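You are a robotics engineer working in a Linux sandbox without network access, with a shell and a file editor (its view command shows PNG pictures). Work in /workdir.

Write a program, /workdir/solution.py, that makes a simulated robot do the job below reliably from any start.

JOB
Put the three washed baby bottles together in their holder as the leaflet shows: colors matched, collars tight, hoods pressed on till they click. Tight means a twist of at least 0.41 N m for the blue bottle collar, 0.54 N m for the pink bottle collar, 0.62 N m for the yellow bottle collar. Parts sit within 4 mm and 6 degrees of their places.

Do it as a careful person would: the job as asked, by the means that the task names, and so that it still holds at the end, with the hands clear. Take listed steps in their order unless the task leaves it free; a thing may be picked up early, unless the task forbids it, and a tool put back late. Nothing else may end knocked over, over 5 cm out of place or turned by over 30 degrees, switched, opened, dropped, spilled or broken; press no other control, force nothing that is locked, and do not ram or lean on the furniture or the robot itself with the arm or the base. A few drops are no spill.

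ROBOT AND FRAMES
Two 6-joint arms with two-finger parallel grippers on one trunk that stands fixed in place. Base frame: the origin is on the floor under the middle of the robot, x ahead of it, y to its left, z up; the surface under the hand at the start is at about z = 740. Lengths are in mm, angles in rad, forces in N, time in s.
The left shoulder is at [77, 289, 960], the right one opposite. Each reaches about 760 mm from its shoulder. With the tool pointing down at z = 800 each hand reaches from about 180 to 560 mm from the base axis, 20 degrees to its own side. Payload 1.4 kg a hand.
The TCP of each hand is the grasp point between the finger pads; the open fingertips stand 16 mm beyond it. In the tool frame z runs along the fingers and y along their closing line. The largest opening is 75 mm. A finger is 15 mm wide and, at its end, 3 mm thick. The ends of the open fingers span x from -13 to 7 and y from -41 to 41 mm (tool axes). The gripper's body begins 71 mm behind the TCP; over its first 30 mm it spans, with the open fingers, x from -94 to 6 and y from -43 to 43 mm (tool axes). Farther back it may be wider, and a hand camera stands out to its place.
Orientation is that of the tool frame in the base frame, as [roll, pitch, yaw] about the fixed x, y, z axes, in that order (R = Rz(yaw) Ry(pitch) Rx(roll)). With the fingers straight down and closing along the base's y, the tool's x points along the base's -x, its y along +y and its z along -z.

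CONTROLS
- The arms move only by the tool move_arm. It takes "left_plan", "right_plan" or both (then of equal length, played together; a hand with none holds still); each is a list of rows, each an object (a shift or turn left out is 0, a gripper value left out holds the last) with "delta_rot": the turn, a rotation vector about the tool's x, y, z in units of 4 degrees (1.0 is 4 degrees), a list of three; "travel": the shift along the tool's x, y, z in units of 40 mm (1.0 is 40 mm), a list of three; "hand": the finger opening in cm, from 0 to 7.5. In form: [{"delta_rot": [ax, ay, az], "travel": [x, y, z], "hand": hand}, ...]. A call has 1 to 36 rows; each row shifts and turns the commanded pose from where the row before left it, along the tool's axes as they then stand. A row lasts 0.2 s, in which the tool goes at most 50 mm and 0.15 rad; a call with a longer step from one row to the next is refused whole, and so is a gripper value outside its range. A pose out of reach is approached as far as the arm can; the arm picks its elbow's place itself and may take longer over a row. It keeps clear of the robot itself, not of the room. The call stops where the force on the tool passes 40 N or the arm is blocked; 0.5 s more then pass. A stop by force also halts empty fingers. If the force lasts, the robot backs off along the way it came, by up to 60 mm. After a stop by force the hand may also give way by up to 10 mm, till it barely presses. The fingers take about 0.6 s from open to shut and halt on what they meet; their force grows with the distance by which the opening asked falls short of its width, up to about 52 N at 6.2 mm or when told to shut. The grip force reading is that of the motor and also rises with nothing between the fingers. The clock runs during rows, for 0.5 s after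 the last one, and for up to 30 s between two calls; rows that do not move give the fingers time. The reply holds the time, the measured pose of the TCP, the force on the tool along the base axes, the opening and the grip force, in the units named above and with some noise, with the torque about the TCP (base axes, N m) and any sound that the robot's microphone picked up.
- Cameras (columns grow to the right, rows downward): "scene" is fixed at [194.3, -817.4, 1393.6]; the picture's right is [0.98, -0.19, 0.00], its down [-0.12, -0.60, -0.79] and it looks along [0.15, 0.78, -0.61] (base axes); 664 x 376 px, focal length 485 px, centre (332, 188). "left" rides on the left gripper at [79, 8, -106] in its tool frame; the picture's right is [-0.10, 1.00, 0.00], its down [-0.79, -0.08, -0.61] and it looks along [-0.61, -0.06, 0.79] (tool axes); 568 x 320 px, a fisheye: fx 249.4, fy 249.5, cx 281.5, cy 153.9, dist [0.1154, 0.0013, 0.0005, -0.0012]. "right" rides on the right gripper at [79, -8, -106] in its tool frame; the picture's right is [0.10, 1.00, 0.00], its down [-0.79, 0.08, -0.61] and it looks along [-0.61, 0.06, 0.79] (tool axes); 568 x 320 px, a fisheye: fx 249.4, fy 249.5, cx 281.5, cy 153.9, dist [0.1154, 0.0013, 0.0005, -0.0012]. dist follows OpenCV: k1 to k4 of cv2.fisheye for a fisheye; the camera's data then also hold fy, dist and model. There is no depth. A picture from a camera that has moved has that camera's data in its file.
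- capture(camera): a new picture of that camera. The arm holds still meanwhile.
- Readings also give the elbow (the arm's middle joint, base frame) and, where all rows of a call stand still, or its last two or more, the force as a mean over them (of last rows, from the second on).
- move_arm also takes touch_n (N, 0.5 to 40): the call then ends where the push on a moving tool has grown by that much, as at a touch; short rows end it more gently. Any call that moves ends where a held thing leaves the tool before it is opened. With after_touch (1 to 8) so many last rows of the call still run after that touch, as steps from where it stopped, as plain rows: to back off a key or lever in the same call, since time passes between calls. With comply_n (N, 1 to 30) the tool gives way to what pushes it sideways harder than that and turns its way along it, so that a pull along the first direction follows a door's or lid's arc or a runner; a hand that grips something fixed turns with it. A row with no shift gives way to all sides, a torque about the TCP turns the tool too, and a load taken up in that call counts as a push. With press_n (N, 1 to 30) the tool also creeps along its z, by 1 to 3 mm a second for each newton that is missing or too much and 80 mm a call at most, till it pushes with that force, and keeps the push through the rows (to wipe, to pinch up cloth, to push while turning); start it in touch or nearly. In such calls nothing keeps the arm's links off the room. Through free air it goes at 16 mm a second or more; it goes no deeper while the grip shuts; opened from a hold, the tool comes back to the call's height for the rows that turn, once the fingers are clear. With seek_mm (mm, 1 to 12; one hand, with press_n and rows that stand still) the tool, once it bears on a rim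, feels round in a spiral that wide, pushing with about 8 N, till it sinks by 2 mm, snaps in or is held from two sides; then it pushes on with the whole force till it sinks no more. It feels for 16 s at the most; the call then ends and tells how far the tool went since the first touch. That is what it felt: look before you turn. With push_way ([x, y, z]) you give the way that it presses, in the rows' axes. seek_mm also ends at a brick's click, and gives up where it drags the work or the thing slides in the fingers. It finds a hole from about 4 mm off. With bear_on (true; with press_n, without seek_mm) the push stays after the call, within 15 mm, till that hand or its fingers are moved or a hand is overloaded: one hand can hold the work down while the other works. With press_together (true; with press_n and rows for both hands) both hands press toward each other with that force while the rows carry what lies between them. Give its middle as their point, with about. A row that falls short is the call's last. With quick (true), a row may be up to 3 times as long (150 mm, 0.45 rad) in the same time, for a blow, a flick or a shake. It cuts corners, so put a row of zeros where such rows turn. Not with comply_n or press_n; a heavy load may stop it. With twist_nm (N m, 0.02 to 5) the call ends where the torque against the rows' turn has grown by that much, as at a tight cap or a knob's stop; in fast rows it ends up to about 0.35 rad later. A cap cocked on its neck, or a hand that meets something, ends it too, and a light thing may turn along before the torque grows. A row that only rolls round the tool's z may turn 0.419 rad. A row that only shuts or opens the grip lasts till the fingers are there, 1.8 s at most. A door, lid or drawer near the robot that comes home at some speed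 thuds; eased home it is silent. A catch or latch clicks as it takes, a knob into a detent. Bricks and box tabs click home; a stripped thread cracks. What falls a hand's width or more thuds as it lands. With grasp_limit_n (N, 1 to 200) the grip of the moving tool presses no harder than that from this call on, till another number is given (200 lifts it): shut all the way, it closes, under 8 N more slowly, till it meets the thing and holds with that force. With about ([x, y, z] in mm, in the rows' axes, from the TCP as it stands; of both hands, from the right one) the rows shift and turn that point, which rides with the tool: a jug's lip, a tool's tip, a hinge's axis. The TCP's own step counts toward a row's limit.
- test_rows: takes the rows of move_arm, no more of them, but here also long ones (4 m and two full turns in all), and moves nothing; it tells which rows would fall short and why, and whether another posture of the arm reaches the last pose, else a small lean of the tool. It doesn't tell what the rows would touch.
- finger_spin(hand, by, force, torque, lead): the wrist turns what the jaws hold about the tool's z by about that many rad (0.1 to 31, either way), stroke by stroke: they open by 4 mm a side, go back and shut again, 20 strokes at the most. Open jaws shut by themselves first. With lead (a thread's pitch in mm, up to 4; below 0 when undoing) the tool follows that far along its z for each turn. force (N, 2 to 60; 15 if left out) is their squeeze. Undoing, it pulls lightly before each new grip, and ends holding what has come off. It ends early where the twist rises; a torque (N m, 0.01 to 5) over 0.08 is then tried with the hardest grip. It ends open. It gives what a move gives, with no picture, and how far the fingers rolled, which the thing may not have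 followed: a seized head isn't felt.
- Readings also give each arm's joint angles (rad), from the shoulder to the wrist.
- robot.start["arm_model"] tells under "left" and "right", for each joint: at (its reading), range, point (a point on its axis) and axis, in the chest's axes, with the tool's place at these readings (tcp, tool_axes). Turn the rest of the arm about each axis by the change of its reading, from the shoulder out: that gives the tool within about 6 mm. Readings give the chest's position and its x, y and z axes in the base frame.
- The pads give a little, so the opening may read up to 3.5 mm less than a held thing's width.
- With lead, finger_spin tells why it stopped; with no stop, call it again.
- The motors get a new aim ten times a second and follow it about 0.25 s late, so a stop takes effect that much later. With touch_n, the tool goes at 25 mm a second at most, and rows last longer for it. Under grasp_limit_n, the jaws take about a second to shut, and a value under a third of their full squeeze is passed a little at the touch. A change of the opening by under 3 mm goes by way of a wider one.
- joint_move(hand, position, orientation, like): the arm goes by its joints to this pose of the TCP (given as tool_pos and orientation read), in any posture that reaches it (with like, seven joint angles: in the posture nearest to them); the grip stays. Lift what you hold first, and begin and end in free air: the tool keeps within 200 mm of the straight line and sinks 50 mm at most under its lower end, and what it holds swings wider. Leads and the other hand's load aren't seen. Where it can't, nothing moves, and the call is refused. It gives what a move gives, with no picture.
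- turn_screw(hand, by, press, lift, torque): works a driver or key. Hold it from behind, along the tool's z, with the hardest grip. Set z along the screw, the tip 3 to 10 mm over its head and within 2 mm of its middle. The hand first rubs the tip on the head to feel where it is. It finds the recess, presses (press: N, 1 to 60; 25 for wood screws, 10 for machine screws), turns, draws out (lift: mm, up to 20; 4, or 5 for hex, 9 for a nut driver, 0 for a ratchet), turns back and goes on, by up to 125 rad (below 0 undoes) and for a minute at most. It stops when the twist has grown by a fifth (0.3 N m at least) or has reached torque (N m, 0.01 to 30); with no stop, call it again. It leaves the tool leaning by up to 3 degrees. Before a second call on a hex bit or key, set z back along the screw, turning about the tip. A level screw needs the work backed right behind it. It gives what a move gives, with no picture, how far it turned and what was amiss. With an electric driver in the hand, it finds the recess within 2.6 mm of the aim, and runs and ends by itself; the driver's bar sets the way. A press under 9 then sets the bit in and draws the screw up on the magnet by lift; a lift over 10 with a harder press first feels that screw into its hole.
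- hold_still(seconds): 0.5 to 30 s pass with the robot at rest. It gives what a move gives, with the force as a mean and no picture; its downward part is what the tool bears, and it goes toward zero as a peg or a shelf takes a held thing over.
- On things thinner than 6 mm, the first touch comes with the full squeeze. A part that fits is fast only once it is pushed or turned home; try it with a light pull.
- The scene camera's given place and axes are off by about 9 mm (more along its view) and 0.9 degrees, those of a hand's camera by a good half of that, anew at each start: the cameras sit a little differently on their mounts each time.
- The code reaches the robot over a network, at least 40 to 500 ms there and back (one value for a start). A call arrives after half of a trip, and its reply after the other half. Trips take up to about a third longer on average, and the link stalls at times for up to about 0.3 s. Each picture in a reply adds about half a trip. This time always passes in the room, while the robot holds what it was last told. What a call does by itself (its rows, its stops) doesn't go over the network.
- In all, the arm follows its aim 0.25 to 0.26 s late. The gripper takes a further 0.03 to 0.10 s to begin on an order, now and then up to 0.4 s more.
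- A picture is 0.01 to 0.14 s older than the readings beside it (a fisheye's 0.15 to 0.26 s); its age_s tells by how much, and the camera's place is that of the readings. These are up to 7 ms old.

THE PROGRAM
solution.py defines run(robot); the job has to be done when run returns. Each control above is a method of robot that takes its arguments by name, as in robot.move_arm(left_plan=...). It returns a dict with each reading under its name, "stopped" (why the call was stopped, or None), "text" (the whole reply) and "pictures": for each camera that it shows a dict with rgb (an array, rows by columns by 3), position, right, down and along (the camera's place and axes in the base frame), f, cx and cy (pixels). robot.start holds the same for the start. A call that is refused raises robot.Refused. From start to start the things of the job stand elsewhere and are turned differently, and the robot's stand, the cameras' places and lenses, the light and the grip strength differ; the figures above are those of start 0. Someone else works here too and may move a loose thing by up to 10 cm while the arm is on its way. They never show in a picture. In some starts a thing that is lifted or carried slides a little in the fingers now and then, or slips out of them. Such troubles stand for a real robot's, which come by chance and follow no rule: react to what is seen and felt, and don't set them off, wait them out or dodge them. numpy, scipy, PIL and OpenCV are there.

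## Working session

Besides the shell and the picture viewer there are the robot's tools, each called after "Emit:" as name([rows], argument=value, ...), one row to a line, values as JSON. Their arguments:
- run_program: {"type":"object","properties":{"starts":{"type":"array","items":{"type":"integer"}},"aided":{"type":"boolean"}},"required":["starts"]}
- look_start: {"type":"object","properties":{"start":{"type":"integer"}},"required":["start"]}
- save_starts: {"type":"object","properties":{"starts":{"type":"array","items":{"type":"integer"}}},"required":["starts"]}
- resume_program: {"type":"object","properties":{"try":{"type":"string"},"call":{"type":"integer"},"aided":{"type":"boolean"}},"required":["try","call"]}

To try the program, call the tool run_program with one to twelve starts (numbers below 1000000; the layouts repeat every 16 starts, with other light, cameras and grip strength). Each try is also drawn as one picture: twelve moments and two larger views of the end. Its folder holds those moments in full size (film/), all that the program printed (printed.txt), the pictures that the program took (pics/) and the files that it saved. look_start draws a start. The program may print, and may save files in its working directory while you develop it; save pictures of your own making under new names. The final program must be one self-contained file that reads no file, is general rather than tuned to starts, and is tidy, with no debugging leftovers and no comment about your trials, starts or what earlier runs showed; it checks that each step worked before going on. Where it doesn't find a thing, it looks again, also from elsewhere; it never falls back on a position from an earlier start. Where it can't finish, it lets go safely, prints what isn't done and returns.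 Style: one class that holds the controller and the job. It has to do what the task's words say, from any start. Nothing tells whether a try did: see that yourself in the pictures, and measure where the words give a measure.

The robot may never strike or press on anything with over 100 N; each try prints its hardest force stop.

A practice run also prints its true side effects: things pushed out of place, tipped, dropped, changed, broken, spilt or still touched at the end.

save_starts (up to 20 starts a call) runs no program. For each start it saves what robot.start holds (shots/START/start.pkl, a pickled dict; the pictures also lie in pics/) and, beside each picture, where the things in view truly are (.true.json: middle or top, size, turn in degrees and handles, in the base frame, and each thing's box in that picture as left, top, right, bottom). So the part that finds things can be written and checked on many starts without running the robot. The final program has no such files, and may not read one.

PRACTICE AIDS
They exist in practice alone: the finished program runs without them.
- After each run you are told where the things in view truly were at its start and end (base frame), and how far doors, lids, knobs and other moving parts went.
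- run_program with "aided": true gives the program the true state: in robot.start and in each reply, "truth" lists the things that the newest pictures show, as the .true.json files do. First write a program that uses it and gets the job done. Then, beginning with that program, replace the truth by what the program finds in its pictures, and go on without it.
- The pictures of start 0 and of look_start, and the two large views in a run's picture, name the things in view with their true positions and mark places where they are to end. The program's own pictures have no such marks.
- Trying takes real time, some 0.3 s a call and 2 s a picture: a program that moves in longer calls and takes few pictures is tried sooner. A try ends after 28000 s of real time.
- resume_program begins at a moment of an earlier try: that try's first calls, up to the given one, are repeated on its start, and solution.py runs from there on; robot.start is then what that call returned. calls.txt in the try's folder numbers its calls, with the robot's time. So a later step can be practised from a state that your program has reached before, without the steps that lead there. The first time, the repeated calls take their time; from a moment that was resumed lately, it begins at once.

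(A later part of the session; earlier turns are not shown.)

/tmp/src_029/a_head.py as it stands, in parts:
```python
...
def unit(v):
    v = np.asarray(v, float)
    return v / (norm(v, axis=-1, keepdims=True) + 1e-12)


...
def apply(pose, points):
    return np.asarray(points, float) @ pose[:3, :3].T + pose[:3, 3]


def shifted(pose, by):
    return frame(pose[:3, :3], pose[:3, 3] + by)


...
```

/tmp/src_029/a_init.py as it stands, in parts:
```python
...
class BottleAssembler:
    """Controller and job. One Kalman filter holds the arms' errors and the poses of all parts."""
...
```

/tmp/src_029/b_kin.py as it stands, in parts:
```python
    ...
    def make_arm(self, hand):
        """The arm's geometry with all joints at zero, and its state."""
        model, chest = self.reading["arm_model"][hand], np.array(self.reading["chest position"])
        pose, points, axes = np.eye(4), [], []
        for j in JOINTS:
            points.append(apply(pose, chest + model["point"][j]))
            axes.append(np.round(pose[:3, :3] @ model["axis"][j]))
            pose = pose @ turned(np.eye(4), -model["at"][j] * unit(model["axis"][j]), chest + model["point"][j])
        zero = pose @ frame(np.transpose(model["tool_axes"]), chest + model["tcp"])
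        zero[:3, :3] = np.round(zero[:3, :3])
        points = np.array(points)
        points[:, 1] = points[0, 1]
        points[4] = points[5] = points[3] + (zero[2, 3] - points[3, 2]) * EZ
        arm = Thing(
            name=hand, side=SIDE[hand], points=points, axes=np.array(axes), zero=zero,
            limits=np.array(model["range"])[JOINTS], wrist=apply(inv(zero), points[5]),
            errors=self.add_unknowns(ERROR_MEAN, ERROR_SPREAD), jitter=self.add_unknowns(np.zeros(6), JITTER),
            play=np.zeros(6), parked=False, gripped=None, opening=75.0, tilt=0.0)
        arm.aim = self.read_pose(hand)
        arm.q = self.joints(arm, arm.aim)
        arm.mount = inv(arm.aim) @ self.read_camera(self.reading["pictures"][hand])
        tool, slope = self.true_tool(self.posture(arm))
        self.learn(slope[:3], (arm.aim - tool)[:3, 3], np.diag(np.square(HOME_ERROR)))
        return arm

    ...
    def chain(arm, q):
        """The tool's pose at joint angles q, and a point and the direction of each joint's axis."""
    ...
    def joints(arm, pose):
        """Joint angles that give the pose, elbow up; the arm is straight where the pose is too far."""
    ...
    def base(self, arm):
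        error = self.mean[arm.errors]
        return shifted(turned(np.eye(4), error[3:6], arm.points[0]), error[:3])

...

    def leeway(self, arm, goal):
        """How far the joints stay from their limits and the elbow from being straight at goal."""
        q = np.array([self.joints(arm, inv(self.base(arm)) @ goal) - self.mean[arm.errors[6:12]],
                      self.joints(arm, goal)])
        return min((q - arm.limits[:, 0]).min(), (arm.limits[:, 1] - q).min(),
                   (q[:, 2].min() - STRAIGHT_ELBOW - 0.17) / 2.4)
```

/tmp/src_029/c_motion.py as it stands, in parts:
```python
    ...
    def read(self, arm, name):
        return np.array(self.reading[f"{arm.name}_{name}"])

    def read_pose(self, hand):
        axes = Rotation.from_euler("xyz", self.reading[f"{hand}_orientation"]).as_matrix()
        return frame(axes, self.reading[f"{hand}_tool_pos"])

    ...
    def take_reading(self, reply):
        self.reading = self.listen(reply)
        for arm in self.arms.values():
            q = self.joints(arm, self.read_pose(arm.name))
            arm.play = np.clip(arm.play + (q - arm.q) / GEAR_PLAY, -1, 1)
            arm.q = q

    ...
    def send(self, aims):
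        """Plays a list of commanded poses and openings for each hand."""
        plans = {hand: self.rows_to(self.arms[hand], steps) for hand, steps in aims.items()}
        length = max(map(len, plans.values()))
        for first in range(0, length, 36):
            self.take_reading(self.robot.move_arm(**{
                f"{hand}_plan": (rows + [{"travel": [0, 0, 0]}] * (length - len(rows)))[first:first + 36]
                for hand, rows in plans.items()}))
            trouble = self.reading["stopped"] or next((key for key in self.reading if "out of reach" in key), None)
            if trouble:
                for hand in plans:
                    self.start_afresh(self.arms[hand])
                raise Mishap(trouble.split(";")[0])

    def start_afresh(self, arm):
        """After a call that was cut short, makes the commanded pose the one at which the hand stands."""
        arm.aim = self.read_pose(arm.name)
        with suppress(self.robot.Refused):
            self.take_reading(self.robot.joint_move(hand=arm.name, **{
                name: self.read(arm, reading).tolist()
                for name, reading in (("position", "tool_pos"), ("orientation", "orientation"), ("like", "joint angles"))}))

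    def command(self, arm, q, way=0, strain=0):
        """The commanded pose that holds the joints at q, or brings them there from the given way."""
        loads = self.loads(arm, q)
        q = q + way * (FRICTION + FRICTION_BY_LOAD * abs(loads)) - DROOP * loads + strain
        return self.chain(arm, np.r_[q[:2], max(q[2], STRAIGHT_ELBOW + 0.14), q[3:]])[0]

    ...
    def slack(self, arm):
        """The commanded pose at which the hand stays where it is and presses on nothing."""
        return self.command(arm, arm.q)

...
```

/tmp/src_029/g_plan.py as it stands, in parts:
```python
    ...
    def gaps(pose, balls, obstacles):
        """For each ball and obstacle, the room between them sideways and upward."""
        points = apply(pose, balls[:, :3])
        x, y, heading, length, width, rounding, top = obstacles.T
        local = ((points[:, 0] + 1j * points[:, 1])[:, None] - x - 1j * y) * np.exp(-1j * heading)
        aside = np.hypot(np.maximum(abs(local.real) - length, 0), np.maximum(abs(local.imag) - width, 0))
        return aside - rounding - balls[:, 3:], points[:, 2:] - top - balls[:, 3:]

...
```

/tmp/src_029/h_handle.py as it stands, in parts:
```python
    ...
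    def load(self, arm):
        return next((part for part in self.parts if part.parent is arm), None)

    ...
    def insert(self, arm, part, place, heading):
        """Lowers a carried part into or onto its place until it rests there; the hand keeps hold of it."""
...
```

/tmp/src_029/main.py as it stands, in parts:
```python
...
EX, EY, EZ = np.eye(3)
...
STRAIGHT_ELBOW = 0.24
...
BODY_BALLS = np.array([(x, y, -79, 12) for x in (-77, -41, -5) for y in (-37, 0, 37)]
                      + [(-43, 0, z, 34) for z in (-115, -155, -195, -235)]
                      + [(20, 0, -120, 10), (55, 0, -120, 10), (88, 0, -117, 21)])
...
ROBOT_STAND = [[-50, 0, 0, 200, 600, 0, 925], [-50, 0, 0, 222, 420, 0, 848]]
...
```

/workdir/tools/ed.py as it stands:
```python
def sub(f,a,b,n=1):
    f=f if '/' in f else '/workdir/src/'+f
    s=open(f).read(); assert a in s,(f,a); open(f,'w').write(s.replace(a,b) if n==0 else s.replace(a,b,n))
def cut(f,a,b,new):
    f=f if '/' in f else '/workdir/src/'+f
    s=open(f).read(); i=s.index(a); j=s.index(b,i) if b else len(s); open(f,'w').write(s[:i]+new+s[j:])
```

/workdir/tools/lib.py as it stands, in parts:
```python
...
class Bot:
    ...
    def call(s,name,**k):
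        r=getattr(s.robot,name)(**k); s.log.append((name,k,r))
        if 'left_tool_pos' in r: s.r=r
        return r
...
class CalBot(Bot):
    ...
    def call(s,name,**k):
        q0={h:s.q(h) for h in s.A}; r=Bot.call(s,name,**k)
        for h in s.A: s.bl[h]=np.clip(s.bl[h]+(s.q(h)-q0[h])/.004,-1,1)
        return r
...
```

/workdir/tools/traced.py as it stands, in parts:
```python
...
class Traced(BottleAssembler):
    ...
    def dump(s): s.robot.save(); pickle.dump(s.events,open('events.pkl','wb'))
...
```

```bash
cd /workdir; cat src/i_job.py; cat tools/wrapper.py tools/traced.py tools/build.py
```

```text
    # ---------------------------------------------------------------- mishaps

    def lose(self, part):
        """Notes that a part, with what is in it or screwed on it, has to be searched for."""
        screwed = self.handle_of(part) is not part
        for rider in self.riders(part)[1:]:
            if rider.kind != "vent" and not (screwed and rider.kind != "hood"):
                self.lose(rider)
        self.put(part, None, self.pose(part), np.ones(6))
        part.seated = part.clicked = False
        self.lost.append(self.riders(part))
        self.parts = [each for each in self.parts if each not in self.lost[-1]]
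        self.wanted[part.kind, part.colour] += 1

    def get_clear(self):
        """After a mishap each hand keeps what it carries, lets go of all else, and rises."""
        for arm in self.arms.values():
            load = self.load(arm)
            if load and not self.holds(arm):
                self.lose(load)
            if not arm.parked:
                if not self.load(arm):
                    self.let_go(arm)
                balls = self.balls(arm, self.read(arm, "gripper_width"))
                goal = self.lifted(raised(self.tool(arm), 15), balls, self.obstacles())
                self.move(arm, self.within_reach(arm, goal), step=12)
        self.shaken = False

    def look_from(self, arm, poses):
        """Pictures from these poses of the hand, each moved as far as need be to be safe and within reach."""
        self.park(self.arms[OTHER[arm.name]])
        views = []
        for pose in poses:
            for _ in range(2):
                pose = self.within_reach(arm, self.lifted(pose, self.balls(arm, 75), self.obstacles()))
            if self.leeway(arm, pose) > 0:
                self.travel(arm, pose, 75)
                views.append(self.look(arm))
        return views

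    def look_around(self, point):
        """Pictures of the neighbourhood of a point from three sides."""
        arm = min((arm for arm in self.arms.values() if not self.load(arm)),
                  key=lambda arm: norm(arm.points[0] - point))
        poses = []
        for swing in (-0.9, 0, 0.9):
            tries = [hand_pose(point, self.bearing(arm, point) + swing, tilt) @ frame(np.eye(3), [45, 0, -170])
                     for tilt in (0.3, 0.45, 0.6, 0.75, 0.9)]
            poses.append(next((pose for pose in tries if self.leeway(arm, pose) > 0.05), tries[-1]))
        return self.look_from(arm, poses)

    def look_everywhere(self):
        """Pictures of the whole work place, from other poses than those of the first survey."""
        return [view for arm in self.arms.values() if not self.load(arm) for view in self.look_from(arm, [
            self.survey_pose(arm, x - 30, y + 35, z + 15, 0.8 * heading - 0.2, tilt, 0)
            for x, y, z, heading, tilt, _ in SURVEY])]

    def review(self, views, point):
        """Checks the things round a point against the pictures; what is not there any more is lost."""
        marks = [self.on(cup, "bottle") or cup for cup in self.cups.values()]
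        if np.mean([self.confirm(views, mark) for mark in marks]) < 0.5:
            self.holder.seated = False
        for part in self.near(point, 170):
            if part not in self.parts or part.kind == "cup" or self.carrier(part) or self.covered(part):
                continue
            if self.holder in self.chain_of(part) and not self.holder.seated:
                continue
            if not self.confirm(views, part):
                for each in self.riders(self.rack)[1:] if part.parent is self.rack else [part]:
                    self.lose(each)
            elif part.parent and part.parent is part.place:
                part.seated = self.sits_right(part)

    def covered(self, part):
        order = list(HEIGHTS)
        return part.kind != "bottle" and any(self.on(part.parent, kind) for kind in order[order.index(part.kind) + 1:]
                                             if part.parent)

    def find_again(self):
        """Searches for what is lost or in doubt: where it was, and failing that everywhere."""
        suspect = self.doubt or (self.lost[0][0] if self.lost else self.holder)
        if suspect and self.ground is not None:
            point = self.pose(suspect)[:3, 3]
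            point[2] = TABLE + (80 if self.holder in self.chain_of(suspect) else 30)
            views = self.look_around(point)
            self.review(views, point)
            self.doubt, count = None, self.wanted.total()
            self.identify(views, point[:2] + [[-230], [230]])
            if self.all_found() or self.wanted.total() < count:
                return
        views = self.look_everywhere()
        if self.ground is not None:
            for part in [each for each in self.parts if each.parent is None]:
                if not self.confirm(views, part):
                    self.lose(part)
        self.identify(views, least=0.5)
        if not self.all_found():
            raise Unfinished("not found: " + (", ".join(" ".join(each[::-1]) for each in self.wanted) or "the holder"))

    def all_found(self):
        return not self.wanted and self.holder and self.holder.seated

    # ---------------------------------------------------------------- the job

    def find_parts(self):
        views = self.survey()
        self.calibrate(views)
        self.balance(views)
        self.identify(views)
        if not self.all_found():
            self.find_again()
        self.note_surroundings()

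    def on(self, parent, kind):
        return next((part for part in self.parts if parent and part.parent is parent and part.kind == kind), None)

    def place_for(self, kind, colour):
        cup = self.cups.get(colour)
        return cup if kind == "bottle" else self.on(cup, "bottle")

    def loose(self, kind):
        return [part for part in self.parts if part.kind == kind and part.parent in (None, self.rack)]

    def left_to_do(self):
        """Kind and colour of each place that is not yet filled as it should be, in the leaflet's order."""
        fitted = {(kind, colour): self.on(self.place_for(kind, colour), kind) for kind in HEIGHTS for colour in COLOURS}
        return [key for key, part in fitted.items() if not (part and part.seated and (part.tight or key[0] != "collar"))]

    def clear_behind_holder(self):
        """Fetches forward a part that the bottles would put out of the hands' reach."""
        loose, place = [part for part in self.parts if part.parent is None], self.cups["pink"]
        for part in (each for each in loose if each.kind != "bottle" and not each.place):
            sources = self.ways_from(part)
            later = max(self.ways_from(part, self.obstacles_to_come(loose + list(self.cups.values()))).values())[0]
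            if later < min(0.45, max(sources.values())[0] - 0.2):
                return self.fetch(part, place, self.free_spot(part, sources, self.ways_to(part, place)))
        self.cleared = True

    def fetch_next(self, kind, colours):
        """Picks up the part of this kind that is easiest to bring to one of these bottles."""
        options = []
        for part in self.loose(kind):
            sources = self.ways_from(part)
            for place in (self.place_for(kind, colour) for colour in colours if part.colour in (colour, "green", "amber")):
                options.append((self.route(sources, self.ways_to(part, place)), part, place))
        if not options:
            raise Unfinished(f"there is no {kind} left")
        route, part, place = max(options, key=lambda option: option[0].merit)
        if route.ease < 0.15 and kind == "vent":
            spare = [(self.route(self.ways_from(vent), self.ways_to(vent, place)), vent)
                     for vent in self.parts if vent.kind == kind and vent.seated and not self.covered(vent)]
            route, part = max(spare + [(route, part)], key=lambda option: option[0].merit)
        elif route.ease < 0.15:
            detour = self.free_spot(part, self.ways_from(part), self.ways_to(part, place))
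            route = detour if detour.ease > route.ease + 0.1 else route
        self.fetch(part, place, route)

    def go_on_with(self, kind, colours):
        """The next move toward having this kind of part fitted on the bottles of these colours."""
        begun = next(filter(None, (self.on(self.place_for(kind, colour), kind) for colour in colours)), None)
        if not begun:
            self.fetch_next(kind, colours)
        elif begun.seated:
            self.tighten(begun)
        elif kind == "hood" and (begun.clicked or self.is_in(begun)):
            self.press_again(begun, self.route(self.ways_from(begun), self.ways_from(begun)))
        else:
            self.fetch(begun, begun.parent, self.route(self.ways_from(begun), self.ways_to(begun, begun.parent)))

    def check_all(self):
        point = self.pose(self.holder)[:3, 3]
        self.review(self.look_around(point + 110 * EZ), point)
        self.checked = self.all_found() and not self.left_to_do()

    def next_step(self):
        carrying, due = [arm for arm in self.arms.values() if self.load(arm)], self.left_to_do()
        if self.shaken:
            self.get_clear()
        elif self.doubt and self.carrier(self.doubt):
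            self.disturb(self.doubt, 5)
            self.doubt = None
        elif self.doubt or not self.all_found():
            self.find_again()
        elif carrying:
            self.park(self.arms[OTHER[carrying[0].name]])
            self.deliver(carrying[0])
        elif not self.cleared:
            self.clear_behind_holder()
        elif due:
            self.go_on_with(due[0][0], [colour for kind, colour in due if kind == due[0][0]])
        else:
            self.check_all()

    def work(self):
        mishaps = 0
        for _ in range(150):
            try:
                self.next_step()
            except Mishap as mishap:
                print(f"Trying again: {mishap}.")
                self.shaken, mishaps = True, mishaps + 1
            if self.checked or mishaps > MOST_MISHAPS:
                break

    def stand_down(self):
        """Puts down what the hands still hold and takes them clear."""
        for _ in range(3):
            try:
                if self.shaken:
                    self.get_clear()
                for arm in sorted(self.arms.values(), key=lambda arm: bool(self.load(arm))):
                    if self.load(arm):
                        self.set_down(arm, self.load(arm), self.ways_to(self.load(arm), self.load(arm).place))
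                    self.park(arm)
                return
            except (Mishap, Unfinished, self.robot.Refused):
                self.shaken = True

    def run(self):
        try:
            self.find_parts()
            self.work()
        except (Mishap, Unfinished, self.robot.Refused) as trouble:
            print(f"Stopped: {trouble}.")
        self.stand_down()
        due = ", ".join(f"{kind} of the {colour} bottle" for kind, colour in self.left_to_do())
        print(f"Not done: {due}." if due else "All three bottles are put together.")
import sys; sys.path.insert(0,'/workdir/tools')
from traced import go
def run(robot): go(robot)
from dev import *
from main import *
import main
main.MOST_MISHAPS=7
class Traced(BottleAssembler):
    events=None; base_call=0; depth=0; quiet=False
    def n(s): return s.base_call+len(s.robot.log)
    def note(s,tag,**k):
        if s.events is None: s.events=[]
        s.events.append(dict(k,tag=tag,call=s.n(),t=s.reading['time_s']))
    def snap(s): return dict(parts=[(p.kind,p.colour,s.pose(p),getattr(p.parent,'kind',getattr(p.parent,'name',None))) for p in s.parts],tools={h:s.tool(a) for h,a in s.arms.items()})
    def sight(s,view,part):
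        m=super().sight(view,part); view.__dict__.setdefault('seen',{})[id(part)]=m; return m
    def look(s,arm,*a):
        v=super().look(arm,*a); s.last=v; v.call=s.n(); v.pic=sum(e[0]=='capture' for e in s.robot.log)-1; return v
    def inspect(s,arm,needed,others=(),unsteady=2):
        n=s.n()
        try: return super().inspect(arm,needed,others,unsteady)
        finally:
          if s.n()>n:
            v=s.last; s.note('inspect',who=sys._getframe(2 if sys._getframe(1).f_code.co_name=='check' else 1).f_code.co_name,hand=arm.name,needed=[s.parts.index(q) for q in needed],seen={i:v.seen[id(p)] for i,p in enumerate(s.parts) if id(p) in getattr(v,'seen',{})},truth=s.robot.truth,pic=v.pic,camera=s.camera(v),openings=v.openings,**s.snap())
    def move_hands(s,goals,**k):
        try: super().move_hands(goals,**k)
        finally:
          last=lambda h,g:([s.tool(s.arms[h])]+[x for x in g if not np.isscalar(x)])[-1]
          s.note('move',who=(['?']+[f.name for f in traceback.extract_stack() if f.filename.endswith('main.py') and f.name!='move'])[-1],push=max([0]+[x for g in goals.values() for x in g if np.isscalar(x)]),
               **{h:dict(miss=(s.tool(s.arms[h])-last(h,g))[:3,3],lead=s.joints(s.arms[h],s.arms[h].aim)-s.arms[h].q,q=s.arms[h].q,play=s.arms[h].play,load=s.load(s.arms[h]) and (s.load(s.arms[h]).kind,s.load(s.arms[h]).colour,s.pose(s.load(s.arms[h])),h)) for h,g in goals.items()},truth=s.reading.get('truth'))
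    def checkpoint(s):
        if s.quiet or s.n()==getattr(s,'saved',0): return
        s.saved=s.n()
        r,e,l=s.robot,s.events,s.__dict__.pop('last',None); n=s.n(); s.robot=s.events=None
        try: pickle.dump(s,open(f'state{n}.pkl','wb'))
        finally: s.robot,s.events=r,e
        s.dump()
    def dump(s): s.robot.save(); pickle.dump(s.events,open('events.pkl','wb'))
def _wrap(name,save):
    def f(s,*a,**k):
        if save: s.checkpoint()
        d=' '.join(f'{x.colour} {x.kind}' if hasattr(x,'kind') else x.name if hasattr(x,'mount') else '%s %.2f take %.2f give %.2f ease %.2f'%(x.hand,x.tilt,x.take,x.give,x.ease) if hasattr(x,'give') else '%.2f'%x if isinstance(x,float) else x if isinstance(x,str) else '' for x in a)
        s.note('call',name=name,what=d); r=getattr(BottleAssembler,name)(s,*a,**k)
        s.note('done',name=name,result=r if isinstance(r,(float,str,bool)) else None); return r
    setattr(Traced,name,f)
for name in('fetch','insert','press_again','set_down','run_down','tighten','twist','press_home','close_on','find_again','get_clear','check_all','lose','next_step','set_upright','look_everywhere'):
    if hasattr(BottleAssembler,name): _wrap(name,name=='next_step')
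def finish(a):
    try: a.work()
    except (Mishap,Unfinished) as e: main.print('Stopped: %s'%e)
    a.stand_down(); main.print(str(a.left_to_do()))
Traced.finish=finish
def go(robot,resume=None,entry='run'):
    R=Rec(robot); t=time.time()
    if resume:
        a=pickle.load(open(resume,'rb')); a.robot=R; a.base_call=int(resume.split('state')[-1][:-4])
    else: a=Traced(R)
    main.print=lambda t:(a.note('say',text=t),print(a.n(),t))
    try: getattr(a,entry)()
    except Exception as e: a.note('crash',text=traceback.format_exc()); print('CRASH',repr(e),[(f.name,f.lineno) for f in traceback.extract_tb(e.__traceback__) if 'main' in f.filename][-3:]); a.checkpoint()
    finally: a.dump(); print('calls',a.n(),'real %.0f cpu %.0f'%(time.time()-t,time.process_time()))
import re,os
D='/workdir/src/'
def build():
    s=open(D+'a_head.py').read()
    for tag,f in(('#CONSTANTS\n','a_const.py'),('#HELPERS\n','a_help.py')):
        s=s.replace(tag,open(D+f).read() if os.path.exists(D+f) else '')
    s=s.rstrip('\n')+'\n\n\n'+open(D+'a_init.py').read()
    for f in sorted(os.listdir(D)):
        if re.match(r'[b-z]_.*\.py$',f): s+=open(D+f).read()
    s=s.rstrip('\n')+'\n\n\ndef run(robot):\n    BottleAssembler(robot).run()\n'
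    open(D+'main.py','w').write(s); return s
if __name__=='__main__': print(len(build().split('\n')),'lines')
```

```bash
cd /workdir; cat solution.py; export PYTHONWARNINGS=ignore; python - <<'E'
import pickle,re,numpy as np,collections
for s in (16,17):
    m=pickle.load(open(f'runs/030_start{s}/map.pkl','rb'))
    print(len(m), collections.Counter(re.sub(r'[\d.]+','#',t or 'None') for a,b,t in m).most_common(12))
    for a,b,t in m[:6]: print(np.round(a[:3,3]),np.round(b[:3,3]),t)
E
```

```text
import sys; sys.path.insert(0,'/workdir/tools')
from traced import *
def run(robot):
    R=Rec(robot); a=Traced(R); out=[]; rng=np.random.default_rng(int(abs(robot.start['right_tool_pos'][0])*10)); arm=a.arms['right']; L=a.arms['left']
    a.move(L,hand_pose(PARKING,.3,.3)); a.move(arm,hand_pose([400,-200,980],0,.4))
    def rows(*poses):
        P=arm.aim; r=[]
        for T in poses:
            r.append({'travel':(((T-P)[:3,3]@P[:3,:3])/40).tolist(),'delta_rot':(np.degrees(rotvec(P[:3,:3].T@T[:3,:3]))/4).tolist()}); P=T
        return r
    while len(out)<250:
        b=rng.uniform(-.9,1.3); z=rng.uniform(760,1080); u=np.array([np.cos(b),np.sin(b),0]); p=arm.points[0]*[1,1,0]+z*EZ
        h=b+rng.uniform(-1.5,1.5); t=rng.uniform(-.6,1.4); lean=frame(rot(rng.normal(0,.15)*EX),0)
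        ok=[r for r in range(440,90,-10) if a.leeway(arm,hand_pose(p+r*u,h,t)@lean)>0.02]
        if len(ok)<6 or ok[0]-ok[-1]>10*len(ok): continue
        A,B=(hand_pose(p+r*u,h,t)@lean for r in(ok[0],ok[-1]))
        r=R.test_rows(right_plan=rows(raised(A,max(0,950-z)),A,B)); out.append((A,B,r.get('right hand would fall short')))
    pickle.dump(out,open('map.pkl','wb')); R.save()
250 [('None', 90), ("row # (row #: the arm would meet the robot's body; short by # mm and # rad; no clear posture reaches the last pose from here)", 68), ('row #, #, # (row #: joint # at its end (# is at the shoulder); short by # mm and # rad; no clear posture reaches the last pose from here)', 30), ('row #, # (row #: joint # at its end (# is at the shoulder); short by # mm and # rad; no clear posture reaches the last pose from here)', 12), ("row # (row #: the arm would meet the robot's body; short by # mm and # rad; no clear posture reaches the last pose from here; it does with the tool turned by [-#, #, -#] rad about the base axes)", 11), ("row # (row #: the arm would meet the robot's body; short by # mm and # rad; no clear posture reaches the last pose from here; it does with the tool turned by [#, #, -#] rad about the base axes)", 10), ("row # (row #: the arm would meet the robot's body; short by # mm and # rad; no clear posture reaches the last pose from here; it does with the tool turned by [-#, #, #] rad about the base axes)", 7), ("row # (row #: the arm would meet the robot's body; short by # mm and # rad; no clear posture reaches the last pose from here; it does with the tool turned by [#, #, #] rad about the base axes)", 4), ('row # (row #: joint # at its end (# is at the shoulder); short by # mm and # rad; another posture of the arm reaches the last pose)', 4), ('row #, #, # (row #: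 joint # at its end (# is at the shoulder); short by # mm and # rad; no clear posture reaches the last pose from here; it does with the tool turned by [-#, #, #] rad about the base axes)', 2), ('row #, # (row #: joint # at its end (# is at the shoulder); short by # mm and # rad; no clear posture reaches the last pose from here; it does with the tool turned by [-#, #, #] rad about the base axes)', 2), ("row # (row #: the arm would meet the robot's body; short by # mm and # rad; no clear posture reaches the last pose from here; it does with the tool turned by [-#, -#, -#] rad about the base axes)", 2)]
[207. -27. 834.] [ 108. -212.  834.] row 1, 2, 3 (row 1: joint 4 at its end (1 is at the shoulder); short by 88.0 mm and 0.489 rad; no clear posture reaches the last pose from here)
[ 468. -135.  826.] [ 153. -263.  826.] row 3 (row 3: the arm would meet the robot's body; short by 79.0 mm and 0.0 rad; no clear posture reaches the last pose from here)
[ 382. -600. 1066.] [ 163. -395. 1066.] None
[ 482. -174.  880.] [ 156. -271.  880.] row 3 (row 3: the arm would meet the robot's body; short by 5.0 mm and 0.0 rad; no clear posture reaches the last pose from here; it does with the tool turned by [-0.227, 0.14, 0.017] rad about the base axes)
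[ 471. -144.  866.] [ 153. -265.  866.] row 1, 2, 3 (row 1: joint 4 at its end (1 is at the shoulder); short by 21.0 mm and 0.349 rad; no clear posture reaches the last pose from here; it does with the tool turned by [-0.175, 0.192, 0.017] rad about the base axes)
[ 492. -384.  809.] [ 227. -333.  809.] row 3 (row 3: the arm would meet the robot's body; short by 20.0 mm and 0.0 rad; no clear posture reaches the last pose from here; it does with the tool turned by [-0.227, 0.384, 0.262] rad about the base axes)
250 [('None', 102), ("row # (row #: the arm would meet the robot's body; short by # mm and # rad; no clear posture reaches the last pose from here)", 54), ('row #, #, # (row #: joint # at its end (# is at the shoulder); short by # mm and # rad; no clear posture reaches the last pose from here)', 25), ("row # (row #: the arm would meet the robot's body; short by # mm and # rad; no clear posture reaches the last pose from here; it does with the tool turned by [-#, #, -#] rad about the base axes)", 18), ("row # (row #: the arm would meet the robot's body; short by # mm and # rad; no clear posture reaches the last pose from here; it does with the tool turned by [#, #, -#] rad about the base axes)", 15), ('row # (row #: joint # at its end (# is at the shoulder); short by # mm and # rad; another posture of the arm reaches the last pose)', 8), ("row # (row #: the arm would meet the robot's body; short by # mm and # rad; no clear posture reaches the last pose from here; it does with the tool turned by [#, #, #] rad about the base axes)", 6), ("row # (row #: the arm would meet the robot's body; short by # mm and # rad; no clear posture reaches the last pose from here; it does with the tool turned by [-#, #, #] rad about the base axes)", 5), ("row #, # (row #: the arm would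 meet the robot's body; short by # mm and # rad; no clear posture reaches the last pose from here)", 5), ('row #, # (row #: joint # at its end (# is at the shoulder); short by # mm and # rad; no clear posture reaches the last pose from here; it does with the tool turned by [-#, #, #] rad about the base axes)', 4), ("row # (row #: the arm would meet the robot's body; short by # mm and # rad; no clear posture reaches the last pose from here; it does with the tool turned by [-#, -#, -#] rad about the base axes)", 3), ('row #, # (row #: joint # at its end (# is at the shoulder); short by # mm and # rad; no clear posture reaches the last pose from here)', 2)]
[ 461. -482.  815.] [ 151. -341.  815.] row 1, 3 (row 1: joint 4 at its end (1 is at the shoulder); short by 28.0 mm and 0.105 rad; no clear posture reaches the last pose from here)
[ 496. -244.  941.] [ 219. -280.  941.] row 3 (row 3: the arm would meet the robot's body; short by 18.0 mm and 0.0 rad; no clear posture reaches the last pose from here; it does with the tool turned by [0.017, 0.192, -0.175] rad about the base axes)
[298.  70. 917.] [233. -31. 917.] row 3 (row 3: the arm would meet the robot's body; short by 8.0 mm and 0.0 rad; no clear posture reaches the last pose from here; it does with the tool turned by [-0.175, 0.052, -0.175] rad about the base axes)
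[ 449. -505.  870.] [ 148. -347.  870.] row 3 (row 3: the arm would meet the robot's body; short by 45.0 mm and 0.0 rad; no clear posture reaches the last pose from here; it does with the tool turned by [0.14, 0.471, -0.192] rad about the base axes)
[ 476. -158.  898.] [ 155. -268.  898.] row 3 (row 3: the arm would meet the robot's body; short by 42.0 mm and 0.0 rad; no clear posture reaches the last pose from here)
[ 476. -156.  835.] [ 154. -267.  835.] row 3 (row 3: the arm would meet the robot's body; short by 68.0 mm and 0.0 rad; no clear posture reaches the last pose from here)
```

```bash
cd /workdir; export PYTHONWARNINGS=ignore; cat > /tmp/selfc.py <<'E'
import sys; sys.path.insert(0,'/workdir/tools')
from traced import *
import re
class R: start=pickle.load(open('/workdir/shots/0/start.pkl','rb'))
a=BottleAssembler(R); arm=a.arms['right']
print(arm.points, arm.limits)
bd=[];free=[]
for s in (16,17):
    for A,B,t in pickle.load(open(f'/workdir/runs/030_start{s}/map.pkl','rb')):
        u=unit((A-B)[:3,3])
        if t is None: free.append(B)
        else:
            m=re.match(r"row 3 \(row 3: the arm would meet the robot's body; short by ([\d.]+) mm",t)
            if m: bd.append(shifted(B,u*float(m.group(1))))
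print(len(bd),len(free))
pickle.dump((bd,free),open('/tmp/selfc.pkl','wb'))
np.set_printoptions(suppress=True,linewidth=200,precision=2)
for P in sorted(bd,key=lambda P:P[2,3])[::4]:
    cam=apply(P,[88,0,-117]); w=apply(P,arm.wrist)
    print(np.round(P[:3,3]),'cam',np.round(cam),'wrist',np.round(w),a.joints(arm,P))
E
python /tmp/selfc.py
```

```text
[[  60.   -300.1   919.2 ]
 [  79.96 -300.1   960.1 ]
 [  79.94 -300.1  1224.14]
 [  19.99 -300.1  1469.23]
 [  19.99 -300.1  1543.17]
 [  19.99 -300.1  1543.17]] [[-2.58  3.02]
 [-1.54  2.06]
 [ 0.03  3.05]
 [-1.54  1.54]
 [ 0.03  3.11]
 [-2.06  2.06]]
206 192
[ 224. -467.  761.] cam [ 192. -428.  898.] wrist [ 101. -530.  863.] [-1.39  0.6   2.49  0.16  0.87  0.84]
[ 212. -300.  762.] cam [ 119. -316.  874.] wrist [ 242. -276.  930.] [ 0.13  0.12  2.74  0.22  1.65 -0.15]
[296. -14. 769.] cam [157.  31. 761.] wrist [188.  20. 898.] [1.19 0.65 2.06 0.33 2.55 1.45]
[235. -52. 775.] cam [ 251. -197.  779.] wrist [ 233. -155.  912.] [ 0.7   0.32  2.75 -0.58  0.91 -0.79]
[ 263. -129.  779.] cam [170. -62. 870.] wrist [ 246. -151.  949.] [0.67 0.18 2.53 0.23 1.79 1.43]
[ 256. -342.  784.] cam [ 163. -440.  841.] wrist [ 234. -385.  949.] [-0.45  0.05  2.68  0.3   1.04 -1.17]
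[ 215. -223.  786.] cam [ 117. -200.  892.] wrist [ 216. -283.  947.] [ 0.11 -0.11  2.86  0.15  1.38  0.7 ]
[ 234. -300.  793.] cam [ 187. -379.  907.] wrist [ 226. -254.  958.] [ 0.27 -0.08  2.75  0.34  1.64 -0.95]
[ 278. -279.  798.] cam [ 172. -184.  762.] wrist [ 173. -192.  903.] [ 0.76  0.21  2.91 -0.21  2.73  1.36]
[ 285. -143.  800.] cam [188. -34. 808.] wrist [220. -68. 941.] [0.97 0.44 2.2  0.78 2.41 1.93]
[ 248. -230.  805.] cam [ 185. -361.  794.] wrist [ 193. -332.  932.] [-0.24 -0.11  2.99 -0.09  0.61 -1.2 ]
[ 246. -336.  809.] cam [ 179. -466.  818.] wrist [ 198. -421.  951.] [-0.72  0.11  2.62  0.66  0.74 -1.94]
[322. -44. 815.] cam [181.  -8. 831.] wrist [236. -14. 961.] [1.02 0.42 2.12 0.33 2.35 1.12]
[ 218. -369.  817.] cam [ 163. -256.  892.] wrist [ 229. -338.  986.] [-0.22 -0.2   2.7   0.48  1.94  0.74]
[ 205. -182.  820.] cam [ 120. -265.  906.] wrist [ 212. -202.  991.] [ 0.57 -0.22  2.7   0.38  1.43 -0.07]
[321.  -3. 824.] cam [181.  31. 848.] wrist [245.  34. 974.] [1.07 0.56 1.83 0.6  2.33 1.17]
[ 318. -214.  826.] cam [ 182. -170.  858.] wrist [ 235. -226.  976.] [ 0.4  -0.18  2.82 -0.18  1.89  0.77]
[ 201. -190.  829.] cam [ 106. -145.  930.] wrist [ 210. -209. 1000.] [ 0.54 -0.24  2.65  0.58  1.67  1.06]
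[ 323. -307.  831.] cam [ 177. -304.  837.] wrist [ 221. -329.  968.] [-0.18 -0.26  2.98 -0.47  1.34  0.04]
[ 286. -196.  834.] cam [187. -89. 817.] wrist [ 198. -112.  955.] [0.94 0.25 2.41 0.74 2.59 1.93]
[ 193. -427.  839.] cam [ 126. -354.  947.] wrist [ 220. -438. 1009.] [-0.71 -0.09  2.5   0.64  1.64  0.05]
[ 219. -242.  844.] cam [ 109. -150.  877.] wrist [ 151. -208.  999.] [ 0.79 -0.49  2.8   0.66  2.26  1.51]
[ 215. -272.  850.] cam [ 197. -399.  921.] wrist [ 191. -298. 1019.] [ 0.02 -0.54  2.74  0.77  1.17 -1.47]
[ 204. -276.  856.] cam [ 147. -207.  971.] wrist [ 224. -313. 1023.] [-0.08 -0.32  2.6   0.82  1.56  0.85]
[ 209. -357.  858.] cam [ 182. -407.  993.] wrist [ 242. -281. 1009.] [ 0.1  -0.15  2.54  0.86  1.79 -1.01]
[ 203. -133.  864.] cam [ 164. -225.  970.] wrist [ 223. -114. 1033.] [ 0.85 -0.01  2.3   0.76  1.49 -0.25]
[ 188. -301.  869.] cam [  80. -397.  897.] wrist [ 136. -361. 1022.] [-0.68 -0.71  2.78  0.98  0.84 -1.32]
[ 263. -226.  872.] cam [ 118. -243.  870.] wrist [ 155. -237. 1006.] [ 0.58 -0.88  3.    0.14  1.95  0.28]
[ 161. -270.  880.] cam [  89. -238. 1003.] wrist [ 200. -316. 1041.] [-0.11 -0.45  2.6   1.03  1.44  0.46]
[ 176. -353.  882.] cam [  86. -414.  980.] wrist [ 186. -347. 1054.] [-0.36 -0.55  2.59  0.99  1.41 -0.93]
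[ 168. -423.  886.] cam [ 115. -354. 1003.] wrist [ 153. -483. 1046.] [-1.1  -0.17  2.39  0.94  1.35  0.11]
[ 131. -184.  892.] cam [ 135. -326.  926.] wrist [ 111. -257. 1046.] [ 0.7  -1.15  2.8   0.94  1.12 -0.86]
[ 194. -254.  898.] cam [ 100. -156.  952.] wrist [ 160. -219. 1063.] [ 0.68 -0.58  2.57  1.1   2.12  1.48]
[ 202. -285.  903.] cam [ 154. -422.  920.] wrist [ 177. -372. 1049.] [-0.55 -0.4   2.54  1.25  0.79 -1.87]
[ 151. -235.  908.] cam [  30. -242.  990.] wrist [ 139. -243. 1079.] [ 0.62 -0.84  2.6   1.08  1.71  0.58]
[ 272. -371.  911.] cam [ 144. -315.  953.] wrist [ 213. -349. 1071.] [-0.31 -0.61  2.61  0.51  1.62  0.1 ]
[ 234. -175.  913.] cam [ 136. -283.  928.] wrist [ 176. -246. 1059.] [ 0.43 -0.83  2.75  0.45  1.26 -0.26]
[ 203. -286.  917.] cam [  99. -387.  903.] wrist [ 114. -365. 1041.] [-0.87 -0.75  2.71  1.25  0.55 -1.7 ]
[ 235. -331.  924.] cam [ 125. -241.  957.] wrist [ 177. -287. 1080.] [ 0.11 -0.81  2.62  0.8   2.04  0.68]
[ 207. -379.  931.] cam [ 130. -255.  921.] wrist [ 153. -277. 1058.] [ 0.24 -0.89  2.7   0.94  2.51  1.03]
[ 239. -181.  938.] cam [ 104. -187.  884.] wrist [  90. -189. 1024.] [ 1.3  -0.9   2.92  0.27  2.74  0.68]
[ 192. -425.  946.] cam [ 142. -292.  978.] wrist [ 176. -352. 1101.] [-0.42 -0.75  2.51  0.88  2.09  0.61]
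[ 160. -265.  950.] cam [ 116. -390. 1013.] wrist [ 154. -304. 1118.] [-0.04 -0.77  2.42  1.37  1.1  -1.2 ]
[ 274. -381.  957.] cam [ 151. -302.  954.] wrist [ 194. -303. 1088.] [-0.02 -0.82  2.64  0.48  2.1   0.22]
[ 196. -440.  960.] cam [ 137. -319.  903.] wrist [ 129. -305. 1043.] [-0.07 -1.39  2.92  0.5   2.57  0.4 ]
[ 150. -369.  962.] cam [  21. -347. 1027.] wrist [ 119. -315. 1123.] [-0.25 -1.05  2.47  1.2   1.75 -0.36]
[ 170. -312.  970.] cam [ 120. -236. 1084.] wrist [ 162. -361. 1134.] [-0.53 -0.64  2.31  1.37  1.46  0.66]
[ 138. -118.  978.] cam [  30. -210.  941.] wrist [  42. -217. 1081.] [ 1.78 -1.14  2.73  0.63  2.48  0.64]
[ 242. -274.  991.] cam [ 114. -343.  974.] wrist [ 134. -328. 1112.] [-0.37 -1.1   2.58  0.81  0.87 -0.55]
[ 236. -209. 1007.] cam [  91. -231. 1001.] wrist [ 127. -240. 1137.] [ 0.73 -1.02  2.49  0.77  1.98  0.43]
[ 279. -288. 1016.] cam [ 138. -314.  987.] wrist [ 152. -325. 1126.] [-0.26 -1.07  2.58  0.55  1.12 -0.13]
[ 159. -114. 1048.] cam [ 102. -232.  983.] wrist [  95. -255. 1121.] [ 0.91 -1.36  2.68  0.44  1.35 -0.02]
```

```bash
cd /workdir; export PYTHONWARNINGS=ignore; cat > /tmp/selfc2.py <<'E'
import sys; sys.path.insert(0,'/workdir/tools')
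from traced import *
class R: start=pickle.load(open('/workdir/shots/0/start.pkl','rb'))
a=BottleAssembler(R); arm=a.arms['right']
bd,free=pickle.load(open('/tmp/selfc.pkl','rb'))
np.set_printoptions(suppress=True,linewidth=200,precision=2)
def seg(p,a,b):
    t=np.clip((p-a)@(b-a)/((b-a)@(b-a)),0,1); return norm(p-a-t[:,None]*(b-a),axis=1)
def feat(P):
    q=a.joints(arm,P); _,pts,_=a.chain(arm,q)
    balls=a.balls(arm,75,False); p=apply(P,balls[:,:3]); r=balls[:,3]
    d1=(seg(p,pts[1],pts[2])-r); d0=seg(p,pts[0]-60*EZ,pts[0]+30*EZ)-r
    aside,above=a.gaps(P,balls,np.array(ROBOT_STAND))
    return d0.min(),d1.min(),np.maximum(aside,above).min(),d0.argmin(),d1.argmin(),q[2]
F=np.array([feat(P) for P in bd]);G=np.array([feat(P) for P in free])
m=F[:,2]>0
print(m.sum())
for f,P in sorted(zip(F[m].tolist(),np.array(bd)[m].tolist()),key=lambda x:min(x[0][:2])): print(np.array(f),np.round(np.array(P)[:3,3]),np.round(apply(np.array(P),[88,0,-117])))
print(np.percentile(np.minimum(G[:,0],G[:,1]),[0,10,25,50,75,100]))
E
python /tmp/selfc2.py | tail -50
```

```text
[64.44 42.49 28.56 39.   39.    2.64] [ 272. -376. 1002.] [ 134. -334.  975.]
[64.73 42.89 25.24 39.   39.    2.53] [ 278. -271.  923.] [ 143. -299.  971.]
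[65.5  43.25  9.68 39.   39.    2.5 ] [ 168. -112.  947.] [  86. -227.  987.]
[65.87 43.43 36.72 39.   39.    2.68] [ 159. -114. 1048.] [ 102. -232.  983.]
[66.28 43.68 40.51 39.   39.    2.58] [ 279. -288. 1016.] [ 138. -314.  987.]
[72.72 44.28 10.25  8.   39.    2.47] [ 150. -369.  962.] [  21. -347. 1027.]
[64.09 44.69  6.68 39.   39.    2.61] [ 272. -371.  911.] [ 144. -315.  953.]
[64.35 44.79  7.02 39.   39.    2.69] [167. -96. 962.] [  94. -222.  953.]
[66.59 45.26 27.14 17.   17.    2.34] [ 105. -208.  972.] [ -15. -232. 1051.]
[67.98 45.3  41.58 39.   39.    2.59] [ 252. -406. 1022.] [ 137. -321.  988.]
[63.67 46.51 34.65 39.   39.    2.47] [ 218. -300.  936.] [  98. -240.  995.]
[65.61 46.83 31.67 39.   39.    2.5 ] [ 239. -298.  904.] [ 123. -248.  978.]
[67.94 46.88 50.28 39.   39.    2.42] [ 205. -223. 1008.] [  59. -225.  996.]
[65.81 46.97 11.67  8.    8.    2.42] [ 160. -265.  950.] [ 116. -390. 1013.]
[67.77 47.11 21.18  5.    5.    2.37] [ 166. -311.  965.] [  80. -402. 1041.]
[69.57 47.15 34.31  3.    3.    2.28] [ 166. -271.  978.] [ 170. -381. 1074.]
[66.29 47.23  9.71 39.   39.    2.51] [ 192. -425.  946.] [ 142. -292.  978.]
[65.57 47.86 12.52 17.   17.    2.41] [ 146. -359.  952.] [ 134. -231. 1022.]
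[66.85 48.   36.58  1.    3.    2.26] [ 162. -330.  979.] [ 127. -387. 1109.]
[67.45 49.35 13.48  5.    5.    2.4 ] [ 165. -294.  952.] [  89. -396. 1025.]
[69.75 49.59 13.23  5.    5.    2.35] [ 169. -281.  949.] [ 137. -400. 1027.]
[71.72 49.68 43.62 39.   39.    2.49] [ 213. -413. 1008.] [ 142. -286.  990.]
[71.92 49.73 17.91  5.    5.    2.36] [ 122. -207.  962.] [ 159. -313. 1056.]
[66.02 49.84 10.29 11.   11.    2.55] [ 169. -376.  945.] [  27. -399.  970.]
[64.5  49.91 27.84 39.   39.    2.59] [ 222. -240.  896.] [  99. -228.  974.]
[71.24 50.    6.4   5.    8.    2.39] [ 170. -349.  958.] [ 106. -365. 1088.]
[70.84 50.08 54.86 39.   39.    2.49] [ 236. -209. 1007.] [  91. -231. 1001.]
[70.99 50.3  28.44 39.   39.    2.58] [ 290. -306.  960.] [ 146. -281.  974.]
[71.67 50.3   8.19  5.    5.    2.33] [ 141. -380.  950.] [  71. -405. 1076.]
[70.14 50.33  7.84 39.   39.    2.64] [ 274. -381.  957.] [ 151. -302.  954.]
[72.28 50.34  1.98 20.   20.    2.39] [ 185. -332.  944.] [ 187. -195.  996.]
[69.7  50.56 20.01 13.   15.    2.24] [ 159. -268.  958.] [ 113. -228. 1091.]
[68.91 50.73 17.48 39.   39.    2.52] [ 218. -197.  869.] [ 110. -227.  963.]
[72.67 50.73 23.63 15.   17.    2.31] [ 170. -312.  970.] [ 120. -236. 1084.]
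[64.41 51.02 11.37 39.   39.    2.61] [ 200. -260.  928.] [  64. -215.  957.]
[72.14 51.47 14.8  39.   39.    2.53] [ 231. -279. 1001.] [ 104. -219.  961.]
[67.11 51.52 11.48 39.   39.    2.62] [ 235. -331.  924.] [ 125. -241.  957.]
[70.38 51.55 12.87 39.   39.    2.57] [ 229. -302.  967.] [ 107. -222.  959.]
[70.53 53.08 15.92 39.   39.    2.56] [ 241. -215.  885.] [ 117. -230.  962.]
[74.23 53.57 24.15 39.   39.    2.56] [ 245. -384.  974.] [ 149. -273.  970.]
[74.04 55.36  3.35 39.   39.    2.78] [ 225. -163. 1012.] [ 103. -215.  949.]
[100.22  81.35   5.72  23.    34.     2.86] [ 239. -319.  832.] [ 179. -195.  882.]
[126.44 106.06   0.43  35.    35.     2.86] [ 233. -435.  826.] [ 204. -292.  813.]
[114.75 113.55   2.09  23.    34.     2.73] [ 225. -366.  821.] [ 191. -242.  891.]
[143.83 133.49   2.41  11.    11.     2.39] [ 206. -151.  858.] [ 270. -283.  863.]
[197.23 188.82   1.58  39.    36.     2.32] [226. -15. 827.] [ 214. -145.  892.]
[204.95 191.72   2.1   11.    36.     2.3 ] [ 227. -101.  794.] [ 281. -207.  879.]
[223.11 192.35   0.65  39.    39.     1.95] [188.  -0. 871.] [103. -61. 973.]
[297.5  235.14  60.46  23.    35.     1.71] [ 173.   33. 1053.] [  35.   17. 1006.]
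[ 27.47  47.03  58.13  86.81 125.25 230.35]
```

```bash
cd /workdir; export PYTHONWARNINGS=ignore; cat tools/ed.py; cat tools/fake.py | head -70; cat > /tmp/e1.py <<'E'
import sys; sys.path.insert(0,'/workdir/tools')
from ed import *
sub('c_motion.py','''        length = max(map(len, plans.values()))
        for first in range(0, length, 36):
''','''        length = max(map(len, plans.values()))
        for hand in plans:
            self.arms[hand].calls += 1
        for first in range(0, length, 36):
''')
sub('c_motion.py','''                for hand in plans:
                    self.start_afresh(self.arms[hand])
''','''                for hand in plans:
                    self.arms[hand].aim = self.read_pose(hand)
                    self.start_afresh(self.arms[hand])
''')
cut('c_motion.py','    def start_afresh','    def command','''    def start_afresh(self, arm):
        """Commands the hand to stay where it is; rows only add to the commanded pose, which drifts with each call."""
        aim = self.slack(arm)
        with suppress(self.robot.Refused):
            self.take_reading(self.robot.joint_move(
                hand=arm.name, position=aim[:3, 3].tolist(), like=self.read(arm, "joint angles").tolist(),
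                orientation=Rotation.from_matrix(aim[:3, :3]).as_euler("xyz").tolist()))
            arm.aim, arm.calls = aim, 0

''')
sub('b_kin.py','opening=75.0, tilt=0.0)','opening=75.0, tilt=0.0, calls=0)')
cut('b_kin.py','    def leeway',None,'''    def leeway(self, arm, goal):
        """How far the joints stay from their limits, the elbow from being straight and the hand from the shoulder."""
        q = np.array([self.joints(arm, inv(self.base(arm)) @ goal) - self.mean[arm.errors[6:12]],
                      self.joints(arm, goal)])
        shoulder = apply(inv(goal), arm.points[0] + 30 * EZ)
        room = min((norm(shoulder - BODY_BALLS[:, :3], axis=1) - BODY_BALLS[:, 3]).min(), norm(shoulder) - 45)
        return min((q - arm.limits[:, 0]).min(), (arm.limits[:, 1] - q).min(),
                   (q[:, 2].min() - STRAIGHT_ELBOW - 0.17) / 2.4, (room - 85) / 300)

''') if False else None
E
python /tmp/e1.py
```

```text
def sub(f,a,b,n=1):
    f=f if '/' in f else '/workdir/src/'+f
    s=open(f).read(); assert a in s,(f,a); open(f,'w').write(s.replace(a,b) if n==0 else s.replace(a,b,n))
def cut(f,a,b,new):
    f=f if '/' in f else '/workdir/src/'+f
    s=open(f).read(); i=s.index(a); j=s.index(b,i) if b else len(s); open(f,'w').write(s[:i]+new+s[j:])
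"""a perfect kinematic robot without pictures: runs the job's logic and checks the paths against the obstacle model"""
from traced import *
class Fake:
    class Refused(Exception): pass
    def __init__(s,a): s.a=a; s.log=[]; s.truth=None; s.r=dict(a.reading); s.cmd={h:a.arms[h].aim.copy() for h in HANDS}; s.rows=0; s.worst={}
    def move_arm(s,**k):
        a=s.a; who=[f.name for f in traceback.extract_stack() if f.filename.endswith('main.py')]; s.rows+=max(len(v) for v in k.values())+2.5
        for h in HANDS:
            arm=a.arms[h]
            for row in k.get(h+'_plan',[]):
                if 'hand' in row:
                    kind=[f.f_locals.get('part').kind for f,_ in traceback.walk_stack(None) if f.f_code.co_name=='close_on']
                    s.r[h+'_gripper_width']=row['hand']*10 or GRASPS[kind[0]][3]
                s.cmd[h]=s.cmd[h]@frame(rot(np.radians(np.array(row.get('delta_rot',[0,0,0]))*4)),np.array(row.get('travel',[0,0,0]))*40)
                q0=a.joints(arm,s.pose(h)); ld=a.loads(arm,q0); q=a.joints(arm,s.cmd[h])+DROOP*ld; q=q0+np.sign(q-q0)*np.maximum(abs(q-q0)-FRICTION-FRICTION_BY_LOAD*abs(ld),0)
                P=a.chain(arm,q)[0]; s.r[h+'_tool_pos']=P[:3,3]; s.r[h+'_orientation']=Rotation.from_matrix(P[:3,:3]).as_euler('xyz')
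                if 'travel' in who:
                    T=a.true_tool(a.posture(arm,q))[0]; g=np.maximum(*a.gaps(T,a.balls(arm,s.r[h+'_gripper_width']),a.obstacles())).min()
                    key=who[who.index('travel')-1]; s.worst[key]=min(s.worst.get(key,(99,))[0],g),
                    s.worst['lee']=min(s.worst.get('lee',(9,))[0],a.leeway(arm,T)),
        if 'twist' in who: s.r['left_moment']=s.r['right_moment']=[0,0,0]; s.k=getattr(s,'k',0)+1; up=[h for h in HANDS if len(a.riders(a.arms[h]))>1][0]; s.r[up+'_moment']=[0,0,[1,2,3,1,0][(s.k-1)%5]]
        s.r['heard']='snap' if 'press_home' in who else None; s.most=max(getattr(s,'most',(0,'')),(max(len(v) for v in k.values())*any(w in who for w in('press_home','run_down'))*('travel' not in who),who[-4])); s.r['stopped']=None; s.log.append(('move_arm',)); return dict(s.r)
    def pose(s,h): return frame(Rotation.from_euler('xyz',s.r[h+'_orientation']).as_matrix(),s.r[h+'_tool_pos'])
class Blind(Traced):
    quiet=True
    def height_in(s,p,q): return super().height_in(p,q)-3
    def inspect(s,arm,needed,others=(),unsteady=2):
        s.robot.log.append(('capture',))
        if sys._getframe(1).f_code.co_name=='run_down': s.mean[needed[0].unknowns[2]]-=.9
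    def review(s,views,point): pass
    def look(s,arm,*a): s.robot.log.append(('capture',))
for s in map(int,sys.argv[1:]):
    a=pickle.load(open(f'/tmp/world{s}.pkl','rb')); a.__class__=Blind; a.clicks=0
    for p in a.parts+a.stands: p.tried=Counter(); p.clicked=False
    a.robot=Fake(a); t=time.process_time()
    try: a.work(); a.stand_down()
    except Exception as e: print(s,repr(e),[(f.name,f.lineno) for f in traceback.extract_tb(e.__traceback__)][-3:])
    C=lambda n:[e['what'] for e in a.events if e.get('name')==n and e['tag']=='call']
    print(s,a.left_to_do(),'calls',len(a.robot.log),'sim s %.0f'%(a.robot.rows*.2),'cpu %.0f'%(time.process_time()-t),{k:round(float(v[0]),2) for k,v in a.robot.worst.items()},C('set_down'),'hard',[w for w in C('fetch') if float(w.split()[-1])<.35],len(C('insert')),a.robot.most)
```

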